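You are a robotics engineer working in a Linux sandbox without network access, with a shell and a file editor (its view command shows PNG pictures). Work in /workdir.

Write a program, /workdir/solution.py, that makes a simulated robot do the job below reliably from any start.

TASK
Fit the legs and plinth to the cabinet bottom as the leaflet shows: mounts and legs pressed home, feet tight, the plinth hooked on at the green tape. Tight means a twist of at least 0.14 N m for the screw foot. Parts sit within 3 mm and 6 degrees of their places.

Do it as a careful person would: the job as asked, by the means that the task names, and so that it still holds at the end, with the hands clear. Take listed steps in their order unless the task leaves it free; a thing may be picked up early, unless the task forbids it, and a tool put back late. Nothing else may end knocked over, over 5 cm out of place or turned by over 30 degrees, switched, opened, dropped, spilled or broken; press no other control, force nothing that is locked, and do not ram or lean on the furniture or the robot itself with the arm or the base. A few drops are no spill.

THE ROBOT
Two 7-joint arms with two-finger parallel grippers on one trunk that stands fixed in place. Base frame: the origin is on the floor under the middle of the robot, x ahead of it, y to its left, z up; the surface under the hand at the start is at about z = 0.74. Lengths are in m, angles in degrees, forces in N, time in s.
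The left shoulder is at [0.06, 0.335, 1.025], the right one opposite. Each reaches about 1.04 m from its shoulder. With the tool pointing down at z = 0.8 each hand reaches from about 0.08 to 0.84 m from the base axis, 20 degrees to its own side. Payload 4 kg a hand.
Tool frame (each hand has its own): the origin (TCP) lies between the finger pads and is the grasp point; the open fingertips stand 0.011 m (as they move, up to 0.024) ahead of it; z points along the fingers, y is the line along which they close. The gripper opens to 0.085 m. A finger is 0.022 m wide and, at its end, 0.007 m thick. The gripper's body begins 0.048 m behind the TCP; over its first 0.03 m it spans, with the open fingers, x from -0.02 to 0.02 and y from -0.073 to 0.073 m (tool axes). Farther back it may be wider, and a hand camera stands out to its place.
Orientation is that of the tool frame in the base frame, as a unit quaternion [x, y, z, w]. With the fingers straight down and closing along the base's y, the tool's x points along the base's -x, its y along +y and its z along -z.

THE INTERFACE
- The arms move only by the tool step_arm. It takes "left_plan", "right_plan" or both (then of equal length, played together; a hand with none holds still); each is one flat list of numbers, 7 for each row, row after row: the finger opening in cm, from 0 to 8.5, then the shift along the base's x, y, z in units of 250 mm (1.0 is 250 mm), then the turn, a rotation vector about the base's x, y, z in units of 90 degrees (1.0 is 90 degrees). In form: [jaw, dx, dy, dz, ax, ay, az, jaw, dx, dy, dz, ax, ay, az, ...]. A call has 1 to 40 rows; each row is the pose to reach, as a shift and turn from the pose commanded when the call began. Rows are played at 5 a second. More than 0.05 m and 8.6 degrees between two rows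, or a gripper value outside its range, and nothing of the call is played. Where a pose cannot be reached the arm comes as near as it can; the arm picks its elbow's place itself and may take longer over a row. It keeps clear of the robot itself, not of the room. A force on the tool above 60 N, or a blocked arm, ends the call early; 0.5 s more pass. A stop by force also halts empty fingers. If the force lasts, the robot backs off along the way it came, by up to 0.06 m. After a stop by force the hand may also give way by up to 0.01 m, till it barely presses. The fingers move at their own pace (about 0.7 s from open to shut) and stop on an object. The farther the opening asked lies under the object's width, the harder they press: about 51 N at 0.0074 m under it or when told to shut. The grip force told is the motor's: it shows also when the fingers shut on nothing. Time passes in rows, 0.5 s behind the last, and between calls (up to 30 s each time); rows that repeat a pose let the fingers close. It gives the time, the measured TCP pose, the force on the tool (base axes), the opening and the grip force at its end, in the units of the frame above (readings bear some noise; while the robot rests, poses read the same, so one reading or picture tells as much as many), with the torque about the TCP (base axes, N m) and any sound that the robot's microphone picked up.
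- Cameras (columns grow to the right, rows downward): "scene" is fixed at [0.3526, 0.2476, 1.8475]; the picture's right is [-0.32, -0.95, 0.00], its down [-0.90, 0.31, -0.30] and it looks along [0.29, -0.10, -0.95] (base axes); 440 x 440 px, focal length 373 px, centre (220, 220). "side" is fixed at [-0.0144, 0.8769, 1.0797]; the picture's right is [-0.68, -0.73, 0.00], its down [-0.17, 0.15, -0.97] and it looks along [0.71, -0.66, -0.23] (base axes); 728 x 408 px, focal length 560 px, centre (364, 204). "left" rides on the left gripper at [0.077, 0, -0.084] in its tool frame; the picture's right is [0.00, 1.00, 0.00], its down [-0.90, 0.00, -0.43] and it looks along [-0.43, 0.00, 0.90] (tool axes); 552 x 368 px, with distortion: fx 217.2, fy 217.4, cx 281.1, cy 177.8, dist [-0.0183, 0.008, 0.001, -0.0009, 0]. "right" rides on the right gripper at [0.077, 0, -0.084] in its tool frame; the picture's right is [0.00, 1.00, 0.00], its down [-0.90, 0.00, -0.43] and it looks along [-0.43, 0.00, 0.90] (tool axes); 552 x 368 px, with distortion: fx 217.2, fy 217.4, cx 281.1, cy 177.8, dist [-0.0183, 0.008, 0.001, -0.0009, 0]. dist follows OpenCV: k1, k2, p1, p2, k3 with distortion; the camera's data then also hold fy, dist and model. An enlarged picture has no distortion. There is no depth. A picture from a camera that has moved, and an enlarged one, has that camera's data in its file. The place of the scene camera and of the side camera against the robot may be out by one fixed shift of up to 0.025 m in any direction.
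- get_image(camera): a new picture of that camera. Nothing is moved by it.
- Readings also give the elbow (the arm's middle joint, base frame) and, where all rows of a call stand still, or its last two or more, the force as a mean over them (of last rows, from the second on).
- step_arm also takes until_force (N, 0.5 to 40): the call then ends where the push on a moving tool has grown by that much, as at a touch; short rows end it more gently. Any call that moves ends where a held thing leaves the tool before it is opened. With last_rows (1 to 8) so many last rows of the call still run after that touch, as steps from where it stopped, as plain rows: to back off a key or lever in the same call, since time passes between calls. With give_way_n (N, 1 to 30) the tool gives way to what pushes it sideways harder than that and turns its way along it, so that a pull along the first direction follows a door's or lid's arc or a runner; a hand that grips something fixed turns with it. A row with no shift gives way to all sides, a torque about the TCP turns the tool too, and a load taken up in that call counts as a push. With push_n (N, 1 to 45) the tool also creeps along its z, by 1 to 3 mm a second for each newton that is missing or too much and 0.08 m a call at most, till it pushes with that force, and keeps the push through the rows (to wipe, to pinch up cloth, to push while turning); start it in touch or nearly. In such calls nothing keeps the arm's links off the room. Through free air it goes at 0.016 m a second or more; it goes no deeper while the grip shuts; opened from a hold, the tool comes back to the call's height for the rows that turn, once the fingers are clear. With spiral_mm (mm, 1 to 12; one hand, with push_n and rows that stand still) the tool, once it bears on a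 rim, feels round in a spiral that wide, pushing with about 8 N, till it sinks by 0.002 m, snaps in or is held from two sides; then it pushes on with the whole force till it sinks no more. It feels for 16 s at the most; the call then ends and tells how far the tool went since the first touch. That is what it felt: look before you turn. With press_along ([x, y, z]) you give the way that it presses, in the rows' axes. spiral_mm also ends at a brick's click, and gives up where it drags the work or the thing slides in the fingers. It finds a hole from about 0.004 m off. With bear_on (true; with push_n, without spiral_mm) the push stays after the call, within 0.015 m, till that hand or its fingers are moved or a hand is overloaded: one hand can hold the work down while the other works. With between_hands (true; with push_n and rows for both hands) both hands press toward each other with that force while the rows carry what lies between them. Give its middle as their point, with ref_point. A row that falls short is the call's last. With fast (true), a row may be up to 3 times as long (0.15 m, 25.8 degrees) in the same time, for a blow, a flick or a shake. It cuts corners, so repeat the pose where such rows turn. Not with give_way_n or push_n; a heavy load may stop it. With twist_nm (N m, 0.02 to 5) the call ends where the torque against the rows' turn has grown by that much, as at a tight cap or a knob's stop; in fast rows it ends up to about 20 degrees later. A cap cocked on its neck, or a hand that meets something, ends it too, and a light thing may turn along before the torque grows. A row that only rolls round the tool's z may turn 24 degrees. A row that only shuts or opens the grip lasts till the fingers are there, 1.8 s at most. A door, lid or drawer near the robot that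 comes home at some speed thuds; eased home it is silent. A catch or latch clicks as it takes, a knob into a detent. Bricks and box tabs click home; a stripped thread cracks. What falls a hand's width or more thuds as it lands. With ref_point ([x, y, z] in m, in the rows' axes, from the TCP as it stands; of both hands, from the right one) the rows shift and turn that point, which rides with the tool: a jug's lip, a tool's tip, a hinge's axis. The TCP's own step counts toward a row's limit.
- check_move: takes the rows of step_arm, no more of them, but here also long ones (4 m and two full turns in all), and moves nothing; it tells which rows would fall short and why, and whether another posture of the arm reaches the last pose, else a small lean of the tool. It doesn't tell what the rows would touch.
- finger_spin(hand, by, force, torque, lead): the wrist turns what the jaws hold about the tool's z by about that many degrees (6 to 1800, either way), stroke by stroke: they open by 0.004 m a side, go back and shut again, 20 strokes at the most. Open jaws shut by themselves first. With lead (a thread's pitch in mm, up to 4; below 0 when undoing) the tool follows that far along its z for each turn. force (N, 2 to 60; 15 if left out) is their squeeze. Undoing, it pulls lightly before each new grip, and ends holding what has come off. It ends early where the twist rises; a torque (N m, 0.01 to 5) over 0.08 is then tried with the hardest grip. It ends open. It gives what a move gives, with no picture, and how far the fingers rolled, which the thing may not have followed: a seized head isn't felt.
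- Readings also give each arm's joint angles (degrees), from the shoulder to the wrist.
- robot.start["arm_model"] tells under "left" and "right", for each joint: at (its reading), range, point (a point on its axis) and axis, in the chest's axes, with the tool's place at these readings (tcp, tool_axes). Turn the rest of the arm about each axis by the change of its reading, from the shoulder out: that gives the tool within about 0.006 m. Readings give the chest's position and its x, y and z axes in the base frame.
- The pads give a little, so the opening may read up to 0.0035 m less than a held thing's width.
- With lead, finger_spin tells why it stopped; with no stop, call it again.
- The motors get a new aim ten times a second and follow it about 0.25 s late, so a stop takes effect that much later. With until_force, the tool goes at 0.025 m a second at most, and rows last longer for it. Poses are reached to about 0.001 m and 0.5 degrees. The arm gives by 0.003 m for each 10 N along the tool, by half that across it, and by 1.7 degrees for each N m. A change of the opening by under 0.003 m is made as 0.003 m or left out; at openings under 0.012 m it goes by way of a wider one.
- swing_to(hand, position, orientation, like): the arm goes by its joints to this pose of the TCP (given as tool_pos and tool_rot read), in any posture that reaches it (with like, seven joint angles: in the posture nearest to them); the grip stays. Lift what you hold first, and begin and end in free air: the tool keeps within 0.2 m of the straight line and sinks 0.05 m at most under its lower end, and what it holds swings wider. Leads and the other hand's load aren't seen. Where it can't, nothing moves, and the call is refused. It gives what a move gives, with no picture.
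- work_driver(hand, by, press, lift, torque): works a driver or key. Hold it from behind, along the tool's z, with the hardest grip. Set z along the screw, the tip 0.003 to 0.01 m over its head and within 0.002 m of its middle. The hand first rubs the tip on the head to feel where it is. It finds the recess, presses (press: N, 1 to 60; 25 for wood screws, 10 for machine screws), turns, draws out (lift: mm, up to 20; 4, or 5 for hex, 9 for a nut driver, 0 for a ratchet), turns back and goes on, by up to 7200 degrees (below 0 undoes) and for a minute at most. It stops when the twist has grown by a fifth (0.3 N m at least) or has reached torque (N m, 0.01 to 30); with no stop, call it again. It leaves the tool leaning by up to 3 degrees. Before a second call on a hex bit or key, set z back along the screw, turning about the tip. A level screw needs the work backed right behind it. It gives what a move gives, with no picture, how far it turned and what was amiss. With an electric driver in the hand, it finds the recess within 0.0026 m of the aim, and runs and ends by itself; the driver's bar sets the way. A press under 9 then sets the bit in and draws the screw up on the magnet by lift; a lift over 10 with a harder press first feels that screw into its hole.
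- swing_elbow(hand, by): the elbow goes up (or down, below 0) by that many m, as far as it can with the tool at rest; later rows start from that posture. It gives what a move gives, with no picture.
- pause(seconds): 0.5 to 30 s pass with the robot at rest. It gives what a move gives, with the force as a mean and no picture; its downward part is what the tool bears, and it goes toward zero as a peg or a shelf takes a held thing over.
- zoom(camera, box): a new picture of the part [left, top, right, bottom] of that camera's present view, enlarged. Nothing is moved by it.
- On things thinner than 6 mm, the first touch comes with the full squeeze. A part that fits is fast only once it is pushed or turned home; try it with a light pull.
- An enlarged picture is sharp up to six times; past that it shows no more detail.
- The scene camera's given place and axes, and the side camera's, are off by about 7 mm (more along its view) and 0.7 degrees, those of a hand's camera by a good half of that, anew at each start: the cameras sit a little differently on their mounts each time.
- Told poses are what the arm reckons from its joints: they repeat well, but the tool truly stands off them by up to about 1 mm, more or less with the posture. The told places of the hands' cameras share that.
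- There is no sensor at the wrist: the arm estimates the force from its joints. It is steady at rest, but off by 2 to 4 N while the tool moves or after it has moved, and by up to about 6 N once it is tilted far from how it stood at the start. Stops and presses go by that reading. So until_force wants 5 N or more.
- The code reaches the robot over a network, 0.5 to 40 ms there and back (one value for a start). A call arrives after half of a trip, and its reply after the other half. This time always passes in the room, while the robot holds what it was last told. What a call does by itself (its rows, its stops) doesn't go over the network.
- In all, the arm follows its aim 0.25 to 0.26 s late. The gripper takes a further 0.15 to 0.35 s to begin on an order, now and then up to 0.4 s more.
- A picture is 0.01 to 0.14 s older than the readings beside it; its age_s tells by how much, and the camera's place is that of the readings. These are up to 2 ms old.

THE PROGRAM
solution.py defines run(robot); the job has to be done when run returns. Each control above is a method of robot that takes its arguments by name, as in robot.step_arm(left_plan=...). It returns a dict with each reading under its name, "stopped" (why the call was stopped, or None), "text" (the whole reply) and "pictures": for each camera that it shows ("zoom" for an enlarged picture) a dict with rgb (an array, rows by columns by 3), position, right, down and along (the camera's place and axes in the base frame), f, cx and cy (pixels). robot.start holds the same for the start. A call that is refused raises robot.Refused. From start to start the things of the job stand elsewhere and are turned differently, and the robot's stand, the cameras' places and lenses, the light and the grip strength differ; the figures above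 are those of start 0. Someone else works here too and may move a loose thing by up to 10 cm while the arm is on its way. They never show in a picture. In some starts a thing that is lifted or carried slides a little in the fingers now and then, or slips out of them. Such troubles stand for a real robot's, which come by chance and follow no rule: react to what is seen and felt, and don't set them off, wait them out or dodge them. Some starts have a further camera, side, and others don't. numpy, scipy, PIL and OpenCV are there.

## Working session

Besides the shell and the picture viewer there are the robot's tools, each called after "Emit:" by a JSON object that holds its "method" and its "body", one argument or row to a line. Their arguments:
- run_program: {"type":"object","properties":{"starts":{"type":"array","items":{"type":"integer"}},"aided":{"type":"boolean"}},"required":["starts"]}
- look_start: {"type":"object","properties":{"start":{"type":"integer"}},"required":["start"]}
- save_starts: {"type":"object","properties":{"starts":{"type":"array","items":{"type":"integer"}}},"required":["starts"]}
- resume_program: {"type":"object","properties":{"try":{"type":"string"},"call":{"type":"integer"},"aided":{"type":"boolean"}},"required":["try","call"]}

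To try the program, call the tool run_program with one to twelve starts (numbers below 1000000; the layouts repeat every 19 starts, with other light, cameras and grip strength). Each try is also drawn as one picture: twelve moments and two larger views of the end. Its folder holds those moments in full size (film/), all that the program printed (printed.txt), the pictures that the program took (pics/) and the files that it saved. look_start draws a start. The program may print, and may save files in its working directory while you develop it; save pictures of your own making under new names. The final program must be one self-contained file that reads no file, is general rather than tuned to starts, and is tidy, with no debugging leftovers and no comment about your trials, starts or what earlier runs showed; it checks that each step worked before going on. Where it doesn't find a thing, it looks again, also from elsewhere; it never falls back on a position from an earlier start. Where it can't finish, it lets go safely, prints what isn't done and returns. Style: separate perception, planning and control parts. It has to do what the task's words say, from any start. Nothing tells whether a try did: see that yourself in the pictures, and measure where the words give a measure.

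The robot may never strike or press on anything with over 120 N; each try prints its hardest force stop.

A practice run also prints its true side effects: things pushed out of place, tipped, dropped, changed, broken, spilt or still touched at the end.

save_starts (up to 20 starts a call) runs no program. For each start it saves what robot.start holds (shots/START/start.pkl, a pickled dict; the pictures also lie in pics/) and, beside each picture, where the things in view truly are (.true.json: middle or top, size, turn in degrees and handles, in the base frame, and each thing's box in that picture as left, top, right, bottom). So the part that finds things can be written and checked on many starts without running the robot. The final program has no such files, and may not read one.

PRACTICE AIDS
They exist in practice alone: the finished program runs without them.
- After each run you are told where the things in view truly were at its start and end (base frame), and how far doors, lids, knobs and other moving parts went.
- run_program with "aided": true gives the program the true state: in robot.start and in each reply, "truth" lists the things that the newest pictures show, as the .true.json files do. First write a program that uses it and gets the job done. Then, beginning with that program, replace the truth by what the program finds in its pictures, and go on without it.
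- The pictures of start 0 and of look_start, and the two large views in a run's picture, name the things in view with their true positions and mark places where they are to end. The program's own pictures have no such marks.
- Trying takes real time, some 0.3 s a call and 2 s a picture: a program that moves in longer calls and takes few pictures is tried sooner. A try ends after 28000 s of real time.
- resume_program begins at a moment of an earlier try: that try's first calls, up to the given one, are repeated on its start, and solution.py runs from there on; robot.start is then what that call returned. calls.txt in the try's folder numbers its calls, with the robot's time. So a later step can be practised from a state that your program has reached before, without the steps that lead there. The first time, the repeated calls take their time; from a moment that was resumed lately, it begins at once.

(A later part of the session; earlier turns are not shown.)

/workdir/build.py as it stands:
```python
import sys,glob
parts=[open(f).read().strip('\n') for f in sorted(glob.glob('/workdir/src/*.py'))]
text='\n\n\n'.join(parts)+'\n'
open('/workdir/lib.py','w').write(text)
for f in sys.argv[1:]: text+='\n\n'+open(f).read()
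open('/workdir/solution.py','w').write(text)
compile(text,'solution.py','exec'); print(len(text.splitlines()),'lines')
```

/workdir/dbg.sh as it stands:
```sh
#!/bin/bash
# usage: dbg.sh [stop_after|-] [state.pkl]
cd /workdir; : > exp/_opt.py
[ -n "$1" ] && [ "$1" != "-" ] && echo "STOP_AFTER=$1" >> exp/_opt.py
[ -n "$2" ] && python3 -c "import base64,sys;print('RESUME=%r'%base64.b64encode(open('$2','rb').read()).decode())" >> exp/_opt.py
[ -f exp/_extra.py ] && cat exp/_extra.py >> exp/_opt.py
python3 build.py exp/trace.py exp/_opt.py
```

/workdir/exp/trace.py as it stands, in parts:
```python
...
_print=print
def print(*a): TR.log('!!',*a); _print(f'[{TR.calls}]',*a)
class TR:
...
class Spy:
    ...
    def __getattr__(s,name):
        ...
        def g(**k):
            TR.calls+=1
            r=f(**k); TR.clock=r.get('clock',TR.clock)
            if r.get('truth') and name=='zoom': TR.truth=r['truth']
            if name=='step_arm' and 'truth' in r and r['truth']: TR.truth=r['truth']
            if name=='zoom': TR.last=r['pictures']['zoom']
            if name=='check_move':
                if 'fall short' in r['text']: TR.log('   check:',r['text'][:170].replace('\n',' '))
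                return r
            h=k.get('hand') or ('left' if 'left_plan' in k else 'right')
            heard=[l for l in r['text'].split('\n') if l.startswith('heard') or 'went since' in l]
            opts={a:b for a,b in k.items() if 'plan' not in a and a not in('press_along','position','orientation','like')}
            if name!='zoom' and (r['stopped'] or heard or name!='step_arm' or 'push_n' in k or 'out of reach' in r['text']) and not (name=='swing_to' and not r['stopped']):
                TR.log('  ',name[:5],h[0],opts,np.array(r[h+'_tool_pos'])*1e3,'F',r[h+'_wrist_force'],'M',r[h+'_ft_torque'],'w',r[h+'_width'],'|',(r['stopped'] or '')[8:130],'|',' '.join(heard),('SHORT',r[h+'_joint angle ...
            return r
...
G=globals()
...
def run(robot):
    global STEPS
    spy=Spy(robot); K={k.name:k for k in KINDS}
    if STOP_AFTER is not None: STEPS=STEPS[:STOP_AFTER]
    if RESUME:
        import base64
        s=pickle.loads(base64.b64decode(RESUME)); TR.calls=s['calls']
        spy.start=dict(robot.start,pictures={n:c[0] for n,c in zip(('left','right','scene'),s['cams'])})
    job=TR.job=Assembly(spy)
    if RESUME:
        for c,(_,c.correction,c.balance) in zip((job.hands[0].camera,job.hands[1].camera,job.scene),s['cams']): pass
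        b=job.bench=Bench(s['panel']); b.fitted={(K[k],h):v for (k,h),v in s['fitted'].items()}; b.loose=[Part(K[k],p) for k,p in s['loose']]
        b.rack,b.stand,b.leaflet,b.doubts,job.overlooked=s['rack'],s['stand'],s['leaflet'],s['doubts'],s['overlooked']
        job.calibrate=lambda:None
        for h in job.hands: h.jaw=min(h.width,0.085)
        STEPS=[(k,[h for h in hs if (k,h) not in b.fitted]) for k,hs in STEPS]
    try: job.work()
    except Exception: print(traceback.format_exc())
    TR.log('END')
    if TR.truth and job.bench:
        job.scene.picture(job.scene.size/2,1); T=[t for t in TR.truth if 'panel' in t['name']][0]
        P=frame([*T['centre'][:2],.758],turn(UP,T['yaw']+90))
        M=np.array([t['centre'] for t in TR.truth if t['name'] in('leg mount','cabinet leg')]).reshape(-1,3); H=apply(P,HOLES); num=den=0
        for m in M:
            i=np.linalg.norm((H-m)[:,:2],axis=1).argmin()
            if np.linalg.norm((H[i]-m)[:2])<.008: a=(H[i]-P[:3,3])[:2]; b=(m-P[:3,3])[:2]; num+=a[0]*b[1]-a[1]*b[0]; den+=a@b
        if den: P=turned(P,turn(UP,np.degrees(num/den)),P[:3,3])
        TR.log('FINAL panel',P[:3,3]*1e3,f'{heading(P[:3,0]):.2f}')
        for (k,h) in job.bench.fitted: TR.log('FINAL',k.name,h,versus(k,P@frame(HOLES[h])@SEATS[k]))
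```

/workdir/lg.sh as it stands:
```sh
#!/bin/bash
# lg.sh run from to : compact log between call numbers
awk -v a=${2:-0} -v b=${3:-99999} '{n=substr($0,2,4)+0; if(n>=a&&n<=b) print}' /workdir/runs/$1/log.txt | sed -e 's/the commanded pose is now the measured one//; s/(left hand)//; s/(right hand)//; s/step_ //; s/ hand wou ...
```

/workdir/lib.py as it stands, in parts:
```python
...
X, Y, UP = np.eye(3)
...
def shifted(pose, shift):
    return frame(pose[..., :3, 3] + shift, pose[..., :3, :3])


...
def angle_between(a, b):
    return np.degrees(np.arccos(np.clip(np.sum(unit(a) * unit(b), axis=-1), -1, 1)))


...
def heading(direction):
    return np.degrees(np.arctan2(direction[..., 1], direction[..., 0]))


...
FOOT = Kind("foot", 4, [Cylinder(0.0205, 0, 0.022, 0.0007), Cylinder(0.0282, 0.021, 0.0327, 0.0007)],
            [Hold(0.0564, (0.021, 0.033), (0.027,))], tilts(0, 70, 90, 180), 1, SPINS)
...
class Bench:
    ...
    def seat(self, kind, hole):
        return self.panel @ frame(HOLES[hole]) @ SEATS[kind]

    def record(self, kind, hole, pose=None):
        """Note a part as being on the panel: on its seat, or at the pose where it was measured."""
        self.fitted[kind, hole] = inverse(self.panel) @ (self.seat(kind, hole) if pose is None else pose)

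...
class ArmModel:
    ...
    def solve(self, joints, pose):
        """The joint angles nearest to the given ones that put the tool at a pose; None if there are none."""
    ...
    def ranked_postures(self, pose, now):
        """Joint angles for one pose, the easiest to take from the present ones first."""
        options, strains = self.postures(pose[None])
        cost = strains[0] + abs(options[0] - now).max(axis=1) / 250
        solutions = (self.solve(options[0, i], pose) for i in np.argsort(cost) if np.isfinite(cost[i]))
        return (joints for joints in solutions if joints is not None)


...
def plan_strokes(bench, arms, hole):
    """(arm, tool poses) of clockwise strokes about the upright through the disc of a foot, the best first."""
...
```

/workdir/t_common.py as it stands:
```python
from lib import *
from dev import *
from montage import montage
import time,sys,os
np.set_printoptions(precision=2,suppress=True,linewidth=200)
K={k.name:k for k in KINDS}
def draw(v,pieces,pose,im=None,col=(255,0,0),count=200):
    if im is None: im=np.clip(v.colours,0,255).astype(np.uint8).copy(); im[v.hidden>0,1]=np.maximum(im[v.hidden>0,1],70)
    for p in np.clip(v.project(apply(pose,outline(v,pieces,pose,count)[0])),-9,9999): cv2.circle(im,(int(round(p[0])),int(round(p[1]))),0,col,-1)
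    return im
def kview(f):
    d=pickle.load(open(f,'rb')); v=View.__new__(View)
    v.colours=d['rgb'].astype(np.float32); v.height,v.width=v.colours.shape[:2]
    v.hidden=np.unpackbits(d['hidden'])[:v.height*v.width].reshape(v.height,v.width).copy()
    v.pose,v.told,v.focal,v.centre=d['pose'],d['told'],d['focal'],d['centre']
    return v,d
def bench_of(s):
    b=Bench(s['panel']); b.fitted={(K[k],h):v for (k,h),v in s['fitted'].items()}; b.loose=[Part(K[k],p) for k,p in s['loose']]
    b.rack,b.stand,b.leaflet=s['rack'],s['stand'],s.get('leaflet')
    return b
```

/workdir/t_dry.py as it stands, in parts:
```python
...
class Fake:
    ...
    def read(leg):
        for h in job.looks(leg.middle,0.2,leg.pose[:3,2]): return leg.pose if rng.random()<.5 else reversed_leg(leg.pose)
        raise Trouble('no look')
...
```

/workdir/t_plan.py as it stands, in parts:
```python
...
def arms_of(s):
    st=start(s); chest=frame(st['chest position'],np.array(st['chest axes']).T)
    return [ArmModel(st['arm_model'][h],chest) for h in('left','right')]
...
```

```bash
cd /workdir && for s in 11 1 2 9; do echo "#### $s"; grep -A60 "=== foot" runs/018_start$s/log.txt | grep "twist\|=== foot\|!!\|push_n\|until" | sed -e 's/the commanded pose is now the measured one//; s/(left hand)//; s/(right hand)//; s/step_ //; s/the torque grew by the amount asked//; s/{.twist_nm.: 0.27}//; s/  */ /g' | cut -c1-150; done
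```

```text
#### 11
[ 408 625.6] === foot 1 attempt 0
[ 458 719.1] l [698.1 62.8 902.4] F [-1.1, 0.7, -1.1] M [-0.2, 0.05, -0.16] w 0.0556 | in row 8 : ; | 
[ 458 719.1] twisted 44.8 of 601 True true 45 total 522 z 0.884
[ 462 729.6] l [700.3 65.5 901.2] F [1.8, -1.3, 1.9] M [0.12, 0.2, -0.1] w 0.0556 | in row 15 : ; | 
[ 462 729.6] twisted 103.5 of 556 True true 104 total 626 z 0.884
[ 470 753.0] l [700.5 64.6 898.8] F [0.8, 0.1, -0.6] M [-0.13, 0.18, -0.06] w 0.0556 | in row 15 : ; | 
[ 470 753.0] twisted 104.5 of 333 True true 104 total 850 z 0.882
[ 478 779.5] l [698.1 62.6 898.9] F [2.8, 1.3, 0.5] M [-0.21, 0.3, -0.19] w 0.0556 | in row 22 : ; | 
[ 478 779.5] twisted 50.8 of 108 True true 51 total 1022 z 0.88
[ 482 786.2] l [698.5 60.3 897.9] F [-0.3, -0.6, 0.2] M [0.01, 0.08, -0.06] w 0.0556 | in row 4 : ; | 
[ 482 786.2] twisted 6.6 of 57 True true 7 total 1029 z 0.88
[ 484 789.2] === foot 3 attempt 0
[ 528 868.5] l [708.4 373.5 904.2] F [0.9, -2.1, 0.7] M [0.05, -0.06, 0.14] w 0.0548 | in row 16 : ; | 
[ 528 868.5] twisted 119.3 of 841 True true 119 total 359 z 0.886
[ 552 940.8] twisted 99.4 of 121 False true 99 total 1058 z 0.88
[ 556 948.6] l [707.9 370.5 898.4] F [0.1, 0.4, 1.3] M [-0.08, -0.01, -0.1] w 0.0556 | in row 4 : ; | 
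[ 556 948.6] twisted 7.0 of 21 True true 7 total 1065 z 0.88
[ 560 953.9] l [708. 370.8 898. ] F [1.6, 0.1, 1.0] M [-0.07, 0.26, -0.04] w 0.0556 | in row 3 : ; | 
[ 560 953.9] twisted 6.1 of 14 True true 7 total 1072 z 0.88
[ 562 956.9] === foot 0 attempt 0
[ 586 991.5] r {'until_force': 7} [531.6 66.2 901.4] F [0.3, 0.6, -0.4] M [-0.08, -0.01, 0.19] w 0.0552 | in row 6 : the force on the tool changed by 
[ 632 1111.5] twisted 99.8 of 120 False true 100 total 1059 z 0.88
[ 636 1121.5] l [530.6 65.6 896.2] F [-0.7, -1.6, 0.5] M [0.08, 0.17, 0.1] w 0.0552 | in row 9 : ; | 
[ 636 1121.5] twisted 20.1 of 21 True true 19 total 1078 z 0.88
[ 640 1126.4] l [531. 65.7 898.6] F [2.3, 0.4, 1.3] M [-0.16, 0.38, 0.08] w 0.0556 | in row 2 : ; | 
[ 640 1126.4] twisted 0.2 of 0 True true -1 total 1077 z 0.88
[ 642 1129.4] === foot 2 attempt 0
[ 713 1291.0] l [539.6 376.1 898.4] F [1.9, 0.3, 0.9] M [-0.19, 0.22, 0.01] w 0.0552 | in row 38 : ; | 
[ 713 1291.0] twisted 92.2 of 118 True true 92 total 1054 z 0.88
[ 717 1300.9] l [539.5 376.5 899. ] F [1.0, 0.8, 0.6] M [-0.15, 0.25, 0.07] w 0.0552 | in row 13 : ; | 
[ 717 1300.9] twisted 26.6 of 26 True true 27 total 1081 z 0.88
[ 721 1306.0] l [539.3 377.3 897.9] F [3.6, 0.9, -2.7] M [-0.14, 0.52, -0.06] w 0.0552 | in row 2 : ; | 
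[ 721 1306.0] twisted 0.6 of -0 True true 0 total 1081 z 0.88
#### 1
[ 411 644.6] === foot 1 attempt 0
[ 450 707.3] l [712.4 209.4 906.4] F [0.5, 0.8, 1.4] M [0.11, -0.22, 0.12] w 0.0561 | in row 14 : ; | 
[ 450 707.3] twisted 101.6 of 961 True true 102 total 221 z 0.887
[ 466 751.6] l [712.6 208.3 902.1] F [0.7, -0.9, 2.5] M [0.03, -0.13, 0.34] w 0.0551 | in row 10 : ; | 
[ 466 751.6] twisted 68.2 of 498 True true 68 total 650 z 0.883
[ 478 783.4] l [712.4 208.8 899.6] F [1.3, -1.6, 0.7] M [0.33, -0.11, 0.16] w 0.0558 | in row 14 : ; | 
[ 478 783.4] twisted 93.7 of 190 True true 94 total 985 z 0.881
[ 482 802.0] l [712.4 209.1 899.3] F [-0.5, -1.8, 2.4] M [-0.06, -0.34, 0.15] w 0.0547 | in row 35 : ; | 
[ 482 802.0] twisted 85.7 of 96 True true 86 total 1071 z 0.88
[ 486 809.0] l [712.9 206.9 898.8] F [1.2, -0.2, 2.8] M [-0.1, 0.29, 0.01] w 0.0558 | in row 3 : ; | 
[ 486 809.0] twisted 3.2 of 11 True true 3 total 1074 z 0.88
[ 488 811.9] === foot 3 attempt 0
[ 526 858.1] l {'until_force': 7} [613.2 501. 907.7] F [-0.1, -0.7, 2.0] M [-0.08, -0.12, 0.32] w 0.0558 | in row 7 : the force on the tool changed by
[ 568 968.0] l [613.6 501.3 898.3] F [0.8, -1.8, -0.3] M [0.03, 0.01, 0.05] w 0.0558 | in row 39 : ; | 
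[ 568 968.0] twisted 94.2 of 119 True true 94 total 1055 z 0.88
[ 572 978.8] l [613.3 501.4 898.8] F [0.4, -0.4, 1.5] M [-0.02, 0.07, 0.19] w 0.0558 | in row 11 : ; | 
[ 572 978.8] twisted 23.6 of 25 True true 24 total 1079 z 0.88
[ 576 984.0] l [613.1 501.5 899. ] F [0.9, 0.0, 1.0] M [-0.11, -0.06, 0.21] w 0.0558 | in row 3 : ; | 
[ 576 984.0] twisted 1.0 of 1 True true 1 total 1080 z 0.88
[ 578 986.9] === foot 0 attempt 0
[ 657 1142.3] l [551.9 153.1 899.4] F [0.7, -0.5, 1.2] M [0.01, -0.07, 0.33] w 0.0558 | in row 38 : ; | 
[ 657 1142.3] twisted 92.1 of 118 True true 92 total 1055 z 0.88
[ 661 1149.8] l [552. 153. 899.2] F [-0.6, 0.0, 0.8] M [-0.07, -0.19, 0.04] w 0.0561 | in row 4 : ; | 
[ 661 1149.8] twisted 6.6 of 26 True true 7 total 1062 z 0.88
[ 663 1152.8] === foot 2 attempt 0
[ 705 1221.0] l [451.7 445.7 906.4] F [1.1, -0.3, 0.0] M [-0.07, 0.15, 0.12] w 0.0551 | in row 4 : ; | 
[ 705 1221.0] twisted 23.6 of 960 True true 24 total 144 z 0.888
[ 721 1260.8] l [451.6 445.9 902.5] F [0.4, -0.2, 1.8] M [-0.01, -0.07, 0.29] w 0.0547 | in row 10 : ; | 
[ 721 1260.8] twisted 65.5 of 575 True true 66 total 570 z 0.884
[ 741 1316.0] l [451.7 445.8 898.8] F [-1.4, -0.3, 1.8] M [-0.12, -0.07, 0.2] w 0.0558 | in row 13 : ; | 
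[ 741 1316.0] twisted 30.0 of 30 True true 30 total 1080 z 0.88
[ 745 1321.1] l [451.8 446.4 899. ] F [1.2, 0.1, 2.2] M [0.06, -0.03, 0.06] w 0.0561 | in row 2 : ; | 
[ 745 1321.1] twisted 0.4 of 0 True true 0 total 1080 z 0.88
#### 2
[ 415 663.7] === foot 1 attempt 0
[ 481 800.8] l [717. 115.3 890. ] F [-1.9, 0.6, -2.2] M [0.63, -0.17, 0.01] w 0.0525 | in row 11 : the force on the tool passed its limit at 60 N (the
[ 481 800.8] twisted 25.4 of 119 True true 47 total 1008 z 0.88
[ 485 811.5] l [721.1 123.2 898.3] F [-2.7, 0.8, -2.3] M [0.15, -0.38, -0.09] w 0.0553 | in row 21 : ; | 
[ 485 811.5] twisted 50.2 of 94 True true 50 total 1058 z 0.88
[ 489 818.9] l [723. 113.5 897.7] F [-2.6, -1.4, -2.5] M [0.23, -0.49, -0.18] w 0.0549 | in row 7 : ; | 
[ 489 818.9] twisted 14.6 of 44 True true 14 total 1072 z 0.88
[ 493 824.2] l [724.1 111.2 897.8] F [-2.0, 2.1, -0.2] M [0.01, -0.3, -0.34] w 0.0556 | in row 3 : ; | 
[ 493 824.2] twisted 4.9 of 29 True true 5 total 1077 z 0.88
[ 495 827.0] === foot 3 attempt 0
[ 530 877.8] l [742.1 431.4 904.1] F [-3.1, -2.0, -3.8] M [0.43, -0.61, 0.12] w 0.0556 | in row 10 : ; | 
[ 530 877.8] twisted 69.9 of 1080 True true 70 total 70 z 0.888
[ 534 886.6] l [741.1 430.3 904.7] F [-1.6, -0.9, -1.8] M [-0.05, -0.33, -0.05] w 0.0553 | in row 8 : ; | 
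[ 534 886.6] twisted 53.6 of 1010 True true 54 total 124 z 0.888
[ 542 907.1] l [742.7 430.2 900.9] F [-4.3, -0.3, -0.8] M [0.07, -0.46, -0.01] w 0.0556 | in row 8 : ; | 
[ 542 907.1] twisted 56.0 of 836 True true 55 total 299 z 0.886
[ 550 924.1] l [742.3 429. 902.6] F [-1.4, -1.9, 0.0] M [0.32, -0.33, 0.0] w 0.056 | in row 5 : ; | 
[ 550 924.1] twisted 32.0 of 660 True true 32 total 451 z 0.885
[ 570 974.5] l [743. 428.4 898.1] F [-1.4, 0.9, 0.9] M [0.12, -0.28, -0.1] w 0.0553 | in row 7 : ; | 
[ 570 974.5] twisted 12.5 of 148 True true 13 total 945 z 0.881
[ 574 981.3] l [743. 428.5 897.1] F [-3.8, -0.4, -1.7] M [0.06, -0.41, -0.09] w 0.0556 | in row 6 : ; | 
[ 574 981.3] twisted 13.1 of 136 True true 13 total 958 z 0.881
[ 578 987.0] l [742.8 428.1 897.3] F [-1.9, 0.0, -0.4] M [-0.05, -0.32, -0.09] w 0.0556 | in row 4 : ; | 
[ 578 987.0] twisted 7.9 of 122 True true 8 total 966 z 0.881
[ 582 1000.4] l [741.9 433.1 897.1] F [-3.1, -0.1, -1.6] M [0.2, -0.63, 0.02] w 0.0556 | in row 40 : ; | 
[ 582 1000.4] twisted 96.5 of 115 True true 97 total 1063 z 0.88
[ 586 1007.7] l [743.1 428. 897. ] F [-2.4, 0.0, 0.0] M [0.0, -0.22, -0.33] w 0.0549 | in row 3 : ; | 
[ 586 1007.7] twisted 5.6 of 18 True true 5 total 1068 z 0.88
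[ 588 1010.7] === foot 0 attempt 0
[ 626 1066.5] l [566.9 125. 905.3] F [-3.0, -0.6, -0.4] M [0.01, -0.33, 0.01] w 0.056 | in row 6 : ; | 
[ 626 1066.5] twisted 40.1 of 960 True true 40 total 159 z 0.887
[ 658 1154.7] l [567. 125.6 897.5] F [-3.8, -1.2, 2.0] M [-0.08, -0.54, -0.09] w 0.0556 | in row 31 : ; | 
[ 658 1154.7] twisted 73.8 of 79 True true 73 total 1074 z 0.88
[ 662 1161.1] l [567.4 125.2 898.1] F [-2.6, -0.1, 0.6] M [0.03, -0.51, 0.12] w 0.0549 | in row 3 : ; | 
[ 662 1161.1] twisted 5.3 of 5 True true 5 total 1079 z 0.88
[ 664 1163.9] === foot 2 attempt 0
[ 733 1321.5] l [576.1 435.6 898.3] F [-2.2, -0.9, -1.3] M [0.11, -0.5, 0.06] w 0.0556 | in row 40 : ; | 
[ 733 1321.5] twisted 97.1 of 119 True true 97 total 1056 z 0.88
[ 737 1330.1] l [576.3 434.4 897.8] F [-3.5, -0.3, -1.9] M [-0.11, -0.78, -0.16] w 0.0556 | in row 7 : ; | 
[ 737 1330.1] twisted 13.6 of 22 True true 14 total 1070 z 0.88
[ 741 1335.5] l [576.3 434.8 897.8] F [0.8, 0.3, -2.1] M [-0.06, -0.01, 0.1] w 0.0556 | in row 5 : ; | 
[ 741 1335.5] twisted 7.6 of 8 True true 7 total 1077 z 0.88
#### 9
[ 446 721.3] === foot 1 attempt 0
[ 483 781.9] l [749.7 13.4 905.3] F [-1.1, -0.3, -1.7] M [-0.08, -0.3, -0.05] w 0.0555 | in row 3 : ; | 
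[ 483 781.9] twisted 9.2 of 1080 True true 9 total 9 z 0.889
[ 487 786.7] l [750.3 14. 905.2] F [-0.1, -2.0, -1.2] M [0.21, -0.1, 0.07] w 0.0548 | in row 3 : ; | 
[ 487 786.7] twisted 10.2 of 1071 True true 10 total 19 z 0.889
[ 495 804.5] l [750. 15.5 903.5] F [-0.8, -0.6, -2.8] M [-0.02, -0.29, -0.11] w 0.0555 | in row 5 : ; | 
[ 495 804.5] twisted 29.1 of 941 True true 29 total 168 z 0.887
[ 507 834.3] l [750.7 20.8 901.7] F [0.7, 2.3, -1.1] M [-0.5, -0.01, -0.24] w 0.0555 | in row 12 : ; | 
[ 507 834.3] twisted 84.7 of 671 True true 85 total 493 z 0.885
[ 527 894.5] twisted 99.5 of 107 False true 100 total 1072 z 0.88
[ 531 902.1] l [750. 12.9 896.4] F [-2.4, -1.2, -3.8] M [0.54, -0.47, -0.17] w 0.0555 | in row 3 : ; | 
[ 531 902.1] twisted 4.7 of 8 True true 5 total 1077 z 0.88
[ 535 907.1] l [749.6 13. 896.5] F [-0.9, -1.2, -2.5] M [0.14, -0.39, -0.23] w 0.0555 | in row 3 : ; | 
[ 535 907.1] twisted 3.8 of 3 True true 3 total 1080 z 0.88
[ 537 909.9] === foot 3 attempt 0
[ 570 957.7] !! Trouble: something is in the fingers' way.
[ 572 961.4] === foot 3 attempt 1
[ 594 989.8] l [759.4 324.2 904.5] F [0.5, -1.3, -1.1] M [0.28, -0.11, -0.3] w 0.0555 | in row 4 : ; | 
[ 594 989.8] twisted 20.6 of 1033 True true 21 total 21 z 0.889
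[ 637 1094.3] twisted 70.1 of 50 False true 71 total 1045 z 0.88
[ 641 1103.4] twisted 17.2 of -20 False true 17 total 1062 z 0.88
[ 651 1113.2] !! Trouble: the foot does not get tight.
[ 651 1113.2] === foot 3 attempt 2
[ 670 1135.0] l [757.3 323. 896.6] F [-1.0, -1.9, -2.0] M [0.33, -0.25, -0.19] w 0.0548 | in row 6 : ; | 
[ 670 1135.0] twisted 12.8 of 9 True true 13 total 13 z 0.88
[ 674 1140.7] l [758.5 323.1 897.6] F [-1.0, -0.2, -1.5] M [0.21, -0.43, -0.26] w 0.0555 | in row 3 : ; | 
[ 674 1140.7] twisted 3.6 of -4 True true 3 total 16 z 0.88
[ 676 1143.5] === foot 0 attempt 0
[ 742 1286.2] twisted 100.1 of 120 False true 100 total 1059 z 0.88
[ 746 1294.5] r [567. 28. 898.4] F [0.8, 0.8, -0.5] M [0.0, 0.19, -0.11] w 0.0548 | in row 5 : ; | 
[ 746 1294.5] twisted 9.3 of 20 True true 9 total 1068 z 0.88
[ 750 1299.3] r [566.9 28.1 897.6] F [0.9, 0.0, -0.8] M [-0.02, 0.2, -0.25] w 0.0555 | in row 3 : ; | 
[ 750 1299.3] twisted 2.1 of 11 True true 2 total 1070 z 0.88
[ 752 1302.1] === foot 2 attempt 0
[ 820 1453.9] twisted 99.8 of 119 False true 100 total 1062 z 0.88
[ 824 1463.0] l [590.5 337.6 898.5] F [0.7, -1.0, -0.5] M [-0.02, 0.08, 0.09] w 0.0555 | in row 9 : ; | 
[ 824 1463.0] twisted 19.1 of 19 True true 19 total 1081 z 0.88
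[ 828 1468.0] l [590.5 337.7 898. ] F [-0.3, 1.3, 0.3] M [-0.06, -0.22, -0.04] w 0.0548 | in row 2 : ; | 
[ 828 1468.0] twisted 0.3 of -0 True true 0 total 1081 z 0.88
[ 888 1539.8] r {'until_force': 8} [645.2 -27.5 868.5] F [-0.4, -0.4, -1.1] M [0.06, -0.18, -0.06] w 0.016 | in row 15 : the force on the tool changed
```

```bash
cd /workdir && cat src/40_kinematics.py; cat t_plan.py | head -40; W=250 ./lg.sh 018_start2 415 495
```

```text
# ======================================================================================
# Planning
# ======================================================================================

class ArmModel:
    """Kinematics of one arm: where its joints put the tool, and which poses it reaches well."""

    SWIVELS = np.array([-45, -20, 0, 20, 45])
    MARGINS = np.array([5, 5, 5, 0, 5, 2, 12])
    ELBOW_UP = np.array([[-180, 180], [-2, 110], [-100, 100], *[[-180, 180]] * 4])

    def __init__(self, model, chest):
        points = apply(chest, np.array(model["point"]))
        axes = unit(np.array(model["axis"]) @ chest[:3, :3].T)
        tool = chest @ frame(model["tcp"], Rotation.from_matrix(np.array(model["tool_axes"]).T).as_matrix())
        for joint in reversed(range(7)):
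            undo = turned(np.eye(4), turn(axes[joint], -model["at"][joint]), points[joint])
            points[joint + 1:] = apply(undo, points[joint + 1:])
            axes[joint + 1:] = axes[joint + 1:] @ undo[:3, :3].T
            tool = undo @ tool
        self.points, self.axes, self.tool = points, axes, tool
        self.limits = np.clip(model["range"], self.ELBOW_UP[:, :1], self.ELBOW_UP[:, 1:])
        self.signs = np.sign([axis[1 if joint % 2 else 2] for joint, axis in enumerate(axes)])
        self.shoulder = np.array([points[0, 0], points[0, 1], points[1, 2]])
        self.upper, self.fore = points[3, 2] - points[1, 2], points[5, 2] - points[3, 2]
        self.hand = tool[2, 3] - points[5, 2]
        self.outward = np.sign(self.shoulder[1])

    def chain(self, joints):
        """The tool's pose, and a point on each joint's axis and that axis, at these joint angles."""
        pose, points, axes = np.eye(4), np.empty((7, 3)), np.empty((7, 3))
        rotations = Rotation.from_rotvec(self.axes * joints[:, None], degrees=True).as_matrix()
        for joint, (point, rotation) in enumerate(zip(self.points, rotations)):
            points[joint], axes[joint] = pose[:3, :3] @ point + pose[:3, 3], pose[:3, :3] @ self.axes[joint]
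            pose[:3, :3] = pose[:3, :3] @ rotation
            pose[:3, 3] = points[joint] - pose[:3, :3] @ point
        return pose @ self.tool, points, axes

    def postures(self, poses):
        """Approximate joint angles (poses x options x 7) and how strained each option is."""
        wrist = poses[:, :3, 3] - self.hand * poses[:, :3, 2] - self.shoulder
        span = np.linalg.norm(wrist, axis=1)
        length = np.clip(span, 0.2, self.upper + self.fore - 1e-4)
        along = unit(wrist)
        above = unit(UP - along * along[:, 2:])
        foot = (self.upper ** 2 - self.fore ** 2 + length ** 2) / (2 * length)
        rise = np.sqrt(np.maximum(self.upper ** 2 - foot ** 2, 0))
        options, strains = [], []
        for swivel in self.SWIVELS:
            side = np.cos(np.radians(swivel)) * above + np.sin(np.radians(swivel)) * np.cross(above, along)
            elbow = along * foot[:, None] + side * rise[:, None]
            q1, q2 = heading(elbow), angle_between(elbow, UP)
            base = turn(UP, q1) @ turn(Y, q2)
            forearm = np.einsum("nji,nj->ni", base, along * length[:, None] - elbow)
            q3, q4 = heading(forearm), angle_between(forearm, UP)
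            base = base @ turn(UP, q3) @ turn(Y, q4)
            rest = np.swapaxes(base, 1, 2) @ poses[:, :3, :3] @ self.tool[:3, :3].T
            q5, q6 = heading(rest[:, :, 2]), angle_between(rest[:, :, 2], UP)
            q7 = np.degrees(np.arctan2(rest[:, 2, 1], -rest[:, 2, 0]))
            for wrist_angles in ((q5, q6, q7), (q5 + 180, -q6, q7 + 180)):
                joints = wrapped(np.column_stack([q1, q2, q3, q4, *wrist_angles]) * self.signs)
                options.append(joints)
                strains.append(self._strain(joints, span) + 0.3 * ((swivel * self.outward - 10) / 45) ** 2)
        return np.stack(options, axis=1), np.stack(strains, axis=1)

    def _strain(self, joints, span):
        room = self.room(joints)
        room[:, 3] = self.limits[3, 1] - joints[:, 3]
        slack = self.upper + self.fore - span
        strain = np.sum(np.maximum(1 - room / [30, 15, 30, 12, 70, 15, 45], 0) ** 2, axis=1)
        strain += 1.5 * np.maximum(1 - slack / 0.05, 0) ** 2 + 0.3 * np.maximum(1 - abs(joints[:, 5]) / 20, 0)
        strain += 0.3 * (joints[:, 4] / 120) ** 2
        return np.where(np.all(room > self.MARGINS + 3, axis=1) & (slack > 0.004), strain, np.inf)

    def strain(self, poses):
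        """The least strain with which each pose is reached; infinite where it is not."""
        return self.postures(poses)[1].min(axis=1)

    def solve(self, joints, pose):
        """The joint angles nearest to the given ones that put the tool at a pose; None if there are none."""
        for _ in range(10):
            tool, points, axes = self.chain(joints)
            spin = np.radians(rotation_vector(pose[:3, :3] @ tool[:3, :3].T))
            error = np.concatenate([pose[:3, 3] - tool[:3, 3], 0.3 * spin])
            jacobian = np.hstack([np.cross(axes, tool[:3, 3] - points), 0.3 * axes]).T
            joints = joints + np.degrees(jacobian.T @ np.linalg.solve(jacobian @ jacobian.T + 1e-4 * np.eye(6), error))
            if np.linalg.norm(error) < 0.002:
                return joints
        return None

    def room(self, joints):
        return np.minimum(joints - self.limits[:, 0], self.limits[:, 1] - joints)

    def follow(self, joints, waypoints):
        """The joint angles in which the arm ends a straight way through poses; None if a joint runs toward its end."""
        margins = np.minimum(self.MARGINS, self.room(joints) - 2)
        for pose in along(waypoints, 0.04):
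            joints = self.solve(joints, pose)
            if joints is None or np.any(self.room(joints) < margins):
                return None
        return joints

    def ranked_postures(self, pose, now):
        """Joint angles for one pose, the easiest to take from the present ones first."""
        options, strains = self.postures(pose[None])
        cost = strains[0] + abs(options[0] - now).max(axis=1) / 250
        solutions = (self.solve(options[0, i], pose) for i in np.argsort(cost) if np.isfinite(cost[i]))
        return (joints for joints in solutions if joints is not None)
from t_common import *
import time,sys
KIND={'leg mount':MOUNT,'cabinet leg':LEG,'screw foot':FOOT,'plinth clip':CLIP,'plinth board':PLINTH}
def true_part(t):
    k=KIND[t['name']]; c=np.array(t['centre'])
    if k is PLINTH:
        R=turn(UP,t['yaw']+90); return Part(k,frame(c+R@[0,-0.005,-0.0625],R),1,True)
    R=turn(UP,t['yaw'])@turn(Y,t['tilt'])
    if k is CLIP: c=c-0.01*R[:,0]
    return Part(k,frame(c-R@k.middle,R),1,True)
def true_bench(T):
    pt=[t for t in T if 'panel' in t['name']][0]
    b=Bench(frame([*pt['centre'][:2],.758],turn(UP,pt['yaw']+90)))
    b.loose=[true_part(t) for t in T if t['name'] in KIND]
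    return b
def arms_of(s):
    st=start(s); chest=frame(st['chest position'],np.array(st['chest axes']).T)
    return [ArmModel(st['arm_model'][h],chest) for h in('left','right')]
if __name__=='__main__':
  for k in KINDS: t=time.time(); print(k.name,len(grasps(k)[0]),'%.1f'%(time.time()-t))
  for s in map(int,sys.argv[1:]):
    b=true_bench(truth(s)); arms=arms_of(s); out=[]; t0=time.time()
    b.signs=[Block(apply(b.panel,[[0.18,-.2,0],[0.18,.2,0],[.4,.2,0],[.4,-.2,0]])[:,:2],.74,1.05)]
    for kind,holes in ((MOUNT,(1,3,0,2)),(LEG,(1,3,0,2)),(CLIP,(1,0)),(FOOT,(1,3,0,2)),(PLINTH,(0,))):
        for hole in holes:
            c=[p for p in b.loose if p.kind is kind]
            if not c: out.append('none'); b.record(kind,hole); continue
            p=c[0]; txt=kind.name[0]+str(hole)+':'
            try:
                for _ in range(4):
                    m=plan_move(b,arms,p,b.seat(kind,hole))
                    txt+='%s%.1f/%.0f'%('LR'[m.arm],m.cost,angle_between(m.pick[:3,2],-UP))
                    if m.final: break
                    p.pose=m.destination; txt+='>'
            except Trouble as e: txt+='!!'
            b.loose.remove(p); b.record(kind,hole)
            if kind is FOOT:
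                P=plan_strokes(b,arms,hole); txt+='(%s%d,%.0f)'%('LR'[P[0][0]],len(P[0][1])-1,angle_between(P[0][1][0][:3,2],-UP)) if P else '(!!)'
            out.append(txt)
    print(s,' '.join(out),'%.0fs'%(time.time()-t0),flush=True)
[ 415 663.7] seated clip off [0. 0. 0.4] turn -1.1 err [-0.6 -0.4 -0.5] tilt 0.0/0 yaw -93.8/-94.0
[ 415 663.7] === foot 1 attempt 0
[ 423 669.7] survey panel err [-0.1 -0.9 -0.8] yaw -2.63/-3.0 loose p f f f f missing [0, 0, 0, 0, 0] leaflet True rack True
[ 423 669.7] plan foot [692.4 -8.4 755.6] L cost 0.1 lean 15 w 0.0564 final True cpu 0.6
[ 429 682.3] refind foot sup 1.20 moved [ 0.1 1.4 -0.3] err [-0.6 -0. -0.7] tilt 0.0/0 yaw -22.6/-95.0
[ 436 692.2] held foot shift [ 0.2 -0.3 0. ] turn [0. 0. 0.] err [-0.6 0.2 -1.3] tilt 0.2/0 yaw -157.2/-84.0 | before err [-0.9 0. -1.3] tilt 0.2/0 yaw -160.6/-84.0
[ 437 692.2] sight 1 True [-0.1 0.3 -0. ] panel err [-0.2 -0.6 -0.8] yaw -2.63/-3.0
[ 445 702.7] sight 1 True [-0. 0.7 -0. ] panel err [-0.3 0.1 -0.8] yaw -2.63/-3.0
[ 481 800.8] l {'twist_nm': 0.27} [717. 115.3 890. ] F [-1.9, 0.6, -2.2] M [0.63, -0.17, 0.01] w 0.0525 | in row 11 : the force on the tool passed its limit at 60 N (the readings are from after the stop); the commande | 
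[ 481 800.8] twisted 25.4 of 119 True true 47 total 1008 z 0.88
[ 485 811.5] l {'twist_nm': 0.27} [721.1 123.2 898.3] F [-2.7, 0.8, -2.3] M [0.15, -0.38, -0.09] w 0.0553 | in row 21 : the torque grew by the amount asked; | 
[ 485 811.5] twisted 50.2 of 94 True true 50 total 1058 z 0.88
[ 489 818.9] l {'twist_nm': 0.27} [723. 113.5 897.7] F [-2.6, -1.4, -2.5] M [0.23, -0.49, -0.18] w 0.0549 | in row 7 : the torque grew by the amount asked; | 
[ 489 818.9] twisted 14.6 of 44 True true 14 total 1072 z 0.88
[ 493 824.2] l {'twist_nm': 0.27} [724.1 111.2 897.8] F [-2.0, 2.1, -0.2] M [0.01, -0.3, -0.34] w 0.0556 | in row 3 : the torque grew by the amount asked; | 
[ 493 824.2] twisted 4.9 of 29 True true 5 total 1077 z 0.88
[ 495 827.0] === foot 3 attempt 0
```

```bash
cd /workdir && cat > t_dbg.py <<'EOF'
from t_plan import *
s=pickle.load(open('runs/018_start2/state0415.pkl','rb')); b=bench_of(s); arms=arms_of(2)
b.record(FOOT,1,shifted(b.seat(FOOT,1),0.009*UP))
P=plan_strokes(b,arms,1)
for i,tools in P[:4]:
    print(i,len(tools),angle_between(tools[0][:3,2],-UP),heading(tools[0][:3,2]),heading(tools[-1][:3,2]))
i,tools=P[0]; arm=arms[i]
print(arm.limits)
for q in itertools.islice(arm.ranked_postures(tools[0],np.zeros(7)),4):
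    print('start',q)
    for rep in range(3):
        for t in list(tools[1:])+list(tools[-2::-1]):
            q=arm.solve(q,t)
            if rep==0: print('   ',q)
        print(rep,q)
    break
EOF
python3 t_dbg.py; grep -n "" runs/018_start2/calls.txt | sed -n 444,484p | awk '{printf "%s %s %s | ", $1,$2,$4}'
```

```text
0 17 24.000000000000004 42.099525938985735 -77.90047406101428
0 17 35.999999999999986 49.59952593898573 -70.40047406101428
0 13 11.999999999999988 27.099525938985728 -62.90047406101427
0 17 11.999999999999957 42.09952593898573 -77.90047406101428
[[-175.  175.]
 [  -2.  110.]
 [-100.  100.]
 [   2.  145.]
 [-175.  175.]
 [-117.  117.]
 [-175.  175.]]
start [ 27.77  54.49  -0.02  50.44  24.29  68.25 -77.61]
    [ 26.38  52.03  -1.87  55.73  25.49  62.83 -71.87]
    [ 24.54  49.97  -4.03  60.21  26.53  57.94 -65.72]
    [ 22.24  48.29  -6.52  63.96  27.35  53.59 -59.11]
    [ 19.49  47.    -9.41  67.01  27.92  49.83 -51.97]
    [ 16.31  46.15 -12.71  69.35  28.22  46.74 -44.28]
    [ 12.78  45.76 -16.46  70.99  28.25  44.42 -36.06]
    [  8.99  45.86 -20.6   71.94  28.09  42.94 -27.37]
    [  5.11  46.48 -25.05  72.17  27.79  42.38 -18.33]
    [  1.36  47.6  -29.64  71.71  27.46  42.78  -9.08]
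    [ -2.07  49.18 -34.19  70.55  27.17  44.12   0.24]
    [ -4.99  51.15 -38.53  68.71  26.96  46.38   9.51]
    [ -7.26  53.41 -42.53  66.19  26.84  49.48  18.65]
    [ -8.81  55.84 -46.09  62.99  26.82  53.34  27.63]
    [ -9.61  58.37 -49.16  59.12  26.9   57.87  36.43]
    [ -9.66  60.93 -51.73  54.54  27.06  62.99  45.09]
    [ -8.95  63.47 -53.8   49.18  27.33  68.66  53.65]
    [ -9.69  60.98 -51.88  54.53  27.23  63.03  45.01]
    [ -9.7   58.47 -49.46  59.12  27.23  57.94  36.26]
    [ -8.95  55.98 -46.53  62.99  27.31  53.44  27.36]
    [ -7.46  53.57 -43.08  66.18  27.46  49.61  18.29]
    [ -5.24  51.33 -39.17  68.7   27.68  46.54   9.08]
    [ -2.36  49.36 -34.87  70.54  27.94  44.29  -0.24]
    [  1.05  47.76 -30.32  71.69  28.23  42.95  -9.56]
    [  4.8   46.61 -25.7   72.16  28.51  42.54 -18.78]
    [  8.7   45.96 -21.19  71.92  28.71  43.09 -27.77]
    [ 12.53  45.83 -16.96  70.98  28.77  44.54 -36.38]
    [ 16.11  46.2  -13.12  69.34  28.62  46.84 -44.53]
    [ 19.34  47.03  -9.72  67.    28.22  49.9  -52.14]
    [ 22.15  48.3   -6.73  63.96  27.55  53.63 -59.21]
    [ 24.5   49.97  -4.13  60.21  26.62  57.96 -65.77]
    [ 26.39  52.03  -1.86  55.73  25.48  62.82 -71.86]
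    [ 27.82  54.48   0.14  50.46  24.15  68.21 -77.55]
0 [ 27.82  54.48   0.14  50.46  24.15  68.21 -77.55]
1 [ 27.88  54.47   0.29  50.46  24.02  68.19 -77.49]
2 [ 27.94  54.47   0.44  50.47  23.88  68.16 -77.43]
444:444 702.7 step_arm | 445:445 702.7 zoom | 446:446 703.7 step_arm | 447:447 706.4 step_arm | 448:448 708.2 step_arm | 449:449 712.0 step_arm | 450:450 713.1 step_arm | 451:451 717.0 step_arm | 452:452 718.9 step_arm | 453:453 723.8 step_arm | 454:454 725.3 step_arm | 455:455 729.1 step_arm | 456:456 731.0 step_arm | 457:457 734.7 step_arm | 458:458 735.8 step_arm | 459:459 739.5 step_arm | 460:460 741.3 step_arm | 461:461 745.0 step_arm | 462:462 746.3 step_arm | 463:463 750.0 step_arm | 464:464 751.3 step_arm | 465:465 757.0 step_arm | 466:466 758.1 step_arm | 467:467 761.8 step_arm | 468:468 763.1 step_arm | 469:469 767.2 step_arm | 470:470 768.5 step_arm | 471:471 773.0 step_arm | 472:472 775.4 step_arm | 473:473 779.9 step_arm | 474:474 781.9 step_arm | 475:475 785.7 step_arm | 476:476 787.0 step_arm | 477:477 790.7 step_arm | 478:478 791.8 step_arm | 479:479 795.5 step_arm | 480:480 797.4 step_arm | 481:481 800.8 step_arm | 482:482 802.1 step_arm | 483:483 803.4 step_arm | 484:484 805.2 step_arm | 
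```

```bash
cd /workdir && python3 - <<'EOF'
t=open('exp/trace.py').read()
t=t.replace('''            heard=[l for l''','''            if name!='zoom':
                with open('joints.txt','a') as jf: _print(TR.calls,f'{TR.clock:.1f}',name,h[0],len(k.get(h+'_plan',()))//7,np.array(r[h+'_tool_pos'])*1e3,r[h+'_tool_rot'],r[h+'_joint angles'],r[h+'_width'],r[h+'_wrist_force'],r[h+'_ft_torque'],' '.join(l for l in r['text'].split('\\n') if not l.startswith(('left_','right_','chest','clock')))[:200],file=jf)
            heard=[l for l''')
open('exp/trace.py','w').write(t)
EOF
cat > exp/_extra.py <<'EOF'
STEPS=((FOOT,(1,)),)
EOF
./dbg.sh - runs/018_start2/state0415.pkl; rm exp/_extra.py
```

```text
2251 lines
```

Emit:
{"method": "resume_program", "body": {
  "try": "018_start2",
  "call": 415,
  "aided": true
}}

```text
start 2: the program crashed; ended at 664 s after 0 calls; force stops 0; side effects: none; picture: runs/019_start2/film.png
truly, at the start (base frame, m): cabinet bottom panel middle [0.652, 0.27, 0.749], turned -92.0 degrees; plinth clip middle [0.505, -0.099, 0.747], turned -176.0 degrees; plinth clip middle [0.652, -0.087, 0.747], turned 5.0 degrees; plinth board middle [0.71, -0.225, 0.808], turned -91.0 degrees; leg mount middle [0.51, 0.54, 0.764], turned -90.0 degrees; cabinet leg middle [0.507, 0.625, 0.756], turned -171.0 degrees; screw foot middle [0.451, 0.027, 0.756], turned 21.0 degrees; leg mount middle [0.596, 0.54, 0.764], turned -90.0 degrees; cabinet leg middle [0.55, 0.721, 0.756], turned -23.0 degrees; screw foot middle [0.547, -0.018, 0.756], turned -123.0 degrees; leg mount middle [0.682, 0.54, 0.764], turned -90.0 degrees; cabinet leg middle [0.675, 0.63, 0.8], turned 174.0 degrees; screw foot middle [0.693, -0.007, 0.756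], turned -95.0 degrees; leg mount middle [0.796, 0.586, 0.76], turned -80.0 degrees; cabinet leg middle [0.75, 0.687, 0.756], turned -14.0 degrees; screw foot middle [0.738, -0.153, 0.756], turned 2.0 degrees
truly, at the end (base frame, m): cabinet bottom panel middle [0.649, 0.274, 0.749], turned -93.0 degrees; plinth clip middle [0.727, 0.106, 0.793], turned -93.0 degrees; plinth clip middle [0.557, 0.113, 0.793], turned -94.0 degrees; plinth board middle [0.71, -0.225, 0.808], turned -91.0 degrees; leg mount middle [0.741, 0.425, 0.766], turned -168.0 degrees; cabinet leg middle [0.571, 0.432, 0.823], turned 88.0 degrees; screw foot middle [0.451, 0.027, 0.756], turned 21.0 degrees; leg mount middle [0.727, 0.115, 0.766], turned 10.0 degrees; cabinet leg middle [0.557, 0.123, 0.823], turned 58.0 degrees; screw foot middle [0.547, -0.018, 0.756], turned -123.0 degrees; leg mount middle [0.557, 0.123, 0.766], turned -60.0 degrees; cabinet leg middle [0.727, 0.115, 0.823], turned 151.0 degrees; screw foot middle [0.693, -0.007, 0.756], turned -95.0 degrees; leg mount middle [0.571, 0.432, 0.766], turned 123.0 degrees; cabinet leg middle [0.741, 0.425, 0.823], turned 88.0 degrees; screw foot middle [0.738, -0.153, 0.756], turned 2.0 degrees
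Traceback (most recent call last):
  File "solution.py", line 2227, in run
    job=TR.job=Assembly(spy)
               ~~~~~~~~^^^^^
  File "solution.py", line 1704, in __init__
    self.hands = [Hand(robot, name, readings) for name in ("left", "right")]
                  ~~~~^^^^^^^^^^^^^^^^^^^^^^^
  File "solution.py", line 1520, in __init__
    self.camera = Camera(robot, name)
                  ~~~~~~^^^^^^^^^^^^^
  File "solution.py", line 1488, in __init__
    self.correction, self.balance = np.eye(4), colour_balance(self.first)
                                               ~~~~~~~~~~~~~~^^^^^^^^^^^^
  File "solution.py", line 431, in colour_balance
    view = View(picture, camera_pose(picture))
  File "solution.py", line 341, in __init__
    self.colours = cv2.GaussianBlur(np.asarray(picture["rgb"], np.float32), (0, 0), 0.7)
                   ~~~~~~~~~~~~~~~~^^^^^^^^^^^^^^^^^^^^^^^^^^^^^^^^^^^^^^^^^^^^^^^^^^^^^
cv2.error: OpenCV(4.12.0) /io/opencv/modules/core/src/matrix.cpp:1097: error: (-215:Assertion failed) dims <= 2 && step[0] > 0 in function 'locateROI'
```

```bash
cd /workdir && python3 - <<'EOF'
t=open('exp/trace.py').read()
t=t.replace("        spy.start=dict(robot.start,pictures=","        G['colour_balance']=lambda p:None\n        spy.start=dict(robot.start,pictures=")
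open('exp/trace.py','w').write(t)
EOF
cat > exp/_extra.py <<'EOF'
STEPS=((FOOT,(1,)),)
EOF
./dbg.sh - runs/018_start2/state0415.pkl; rm exp/_extra.py
```

```text
2252 lines
```

Emit:
{"method": "resume_program", "body": {
  "try": "018_start2",
  "call": 415,
  "aided": true
}}

```text
start 2: the program ran to its end; ended at 837 s after 84 calls; force stops 0; side effects: none; picture: runs/020_start2/film.png
truly, at the start (base frame, m): cabinet bottom panel middle [0.652, 0.27, 0.749], turned -92.0 degrees; plinth clip middle [0.505, -0.099, 0.747], turned -176.0 degrees; plinth clip middle [0.652, -0.087, 0.747], turned 5.0 degrees; plinth board middle [0.71, -0.225, 0.808], turned -91.0 degrees; leg mount middle [0.51, 0.54, 0.764], turned -90.0 degrees; cabinet leg middle [0.507, 0.625, 0.756], turned -171.0 degrees; screw foot middle [0.451, 0.027, 0.756], turned 21.0 degrees; leg mount middle [0.596, 0.54, 0.764], turned -90.0 degrees; cabinet leg middle [0.55, 0.721, 0.756], turned -23.0 degrees; screw foot middle [0.547, -0.018, 0.756], turned -123.0 degrees; leg mount middle [0.682, 0.54, 0.764], turned -90.0 degrees; cabinet leg middle [0.675, 0.63, 0.8], turned 174.0 degrees; screw foot middle [0.693, -0.007, 0.756], turned -95.0 degrees; leg mount middle [0.796, 0.586, 0.76], turned -80.0 degrees; cabinet leg middle [0.75, 0.687, 0.756], turned -14.0 degrees; screw foot middle [0.738, -0.153, 0.756], turned 2.0 degrees
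truly, at the end (base frame, m): cabinet bottom panel middle [0.594, 0.229, 0.749], turned -69.0 degrees; plinth clip middle [0.732, 0.106, 0.793], turned -74.0 degrees; plinth clip middle [0.574, 0.044, 0.793], turned -72.0 degrees; plinth board middle [0.71, -0.225, 0.808], turned -91.0 degrees; leg mount middle [0.617, 0.405, 0.766], turned -145.0 degrees; cabinet leg middle [0.458, 0.343, 0.823], turned 111.0 degrees; screw foot middle [0.451, 0.027, 0.756], turned 21.0 degrees; leg mount middle [0.729, 0.116, 0.766], turned 34.0 degrees; cabinet leg middle [0.571, 0.054, 0.823], turned 82.0 degrees; screw foot middle [0.569, -0.071, 0.756], turned -128.0 degrees; leg mount middle [0.571, 0.054, 0.766], turned -36.0 degrees; cabinet leg middle [0.729, 0.116, 0.823], turned 175.0 degrees; screw foot middle [0.729, 0.116, 0.88], turned -48.0 degrees; leg mount middle [0.458, 0.343, 0.766], turned 147.0 degrees; cabinet leg middle [0.617, 0.405, 0.823], turned 112.0 degrees; screw foot middle [0.738, -0.153, 0.756], turned 2.0 degrees
```

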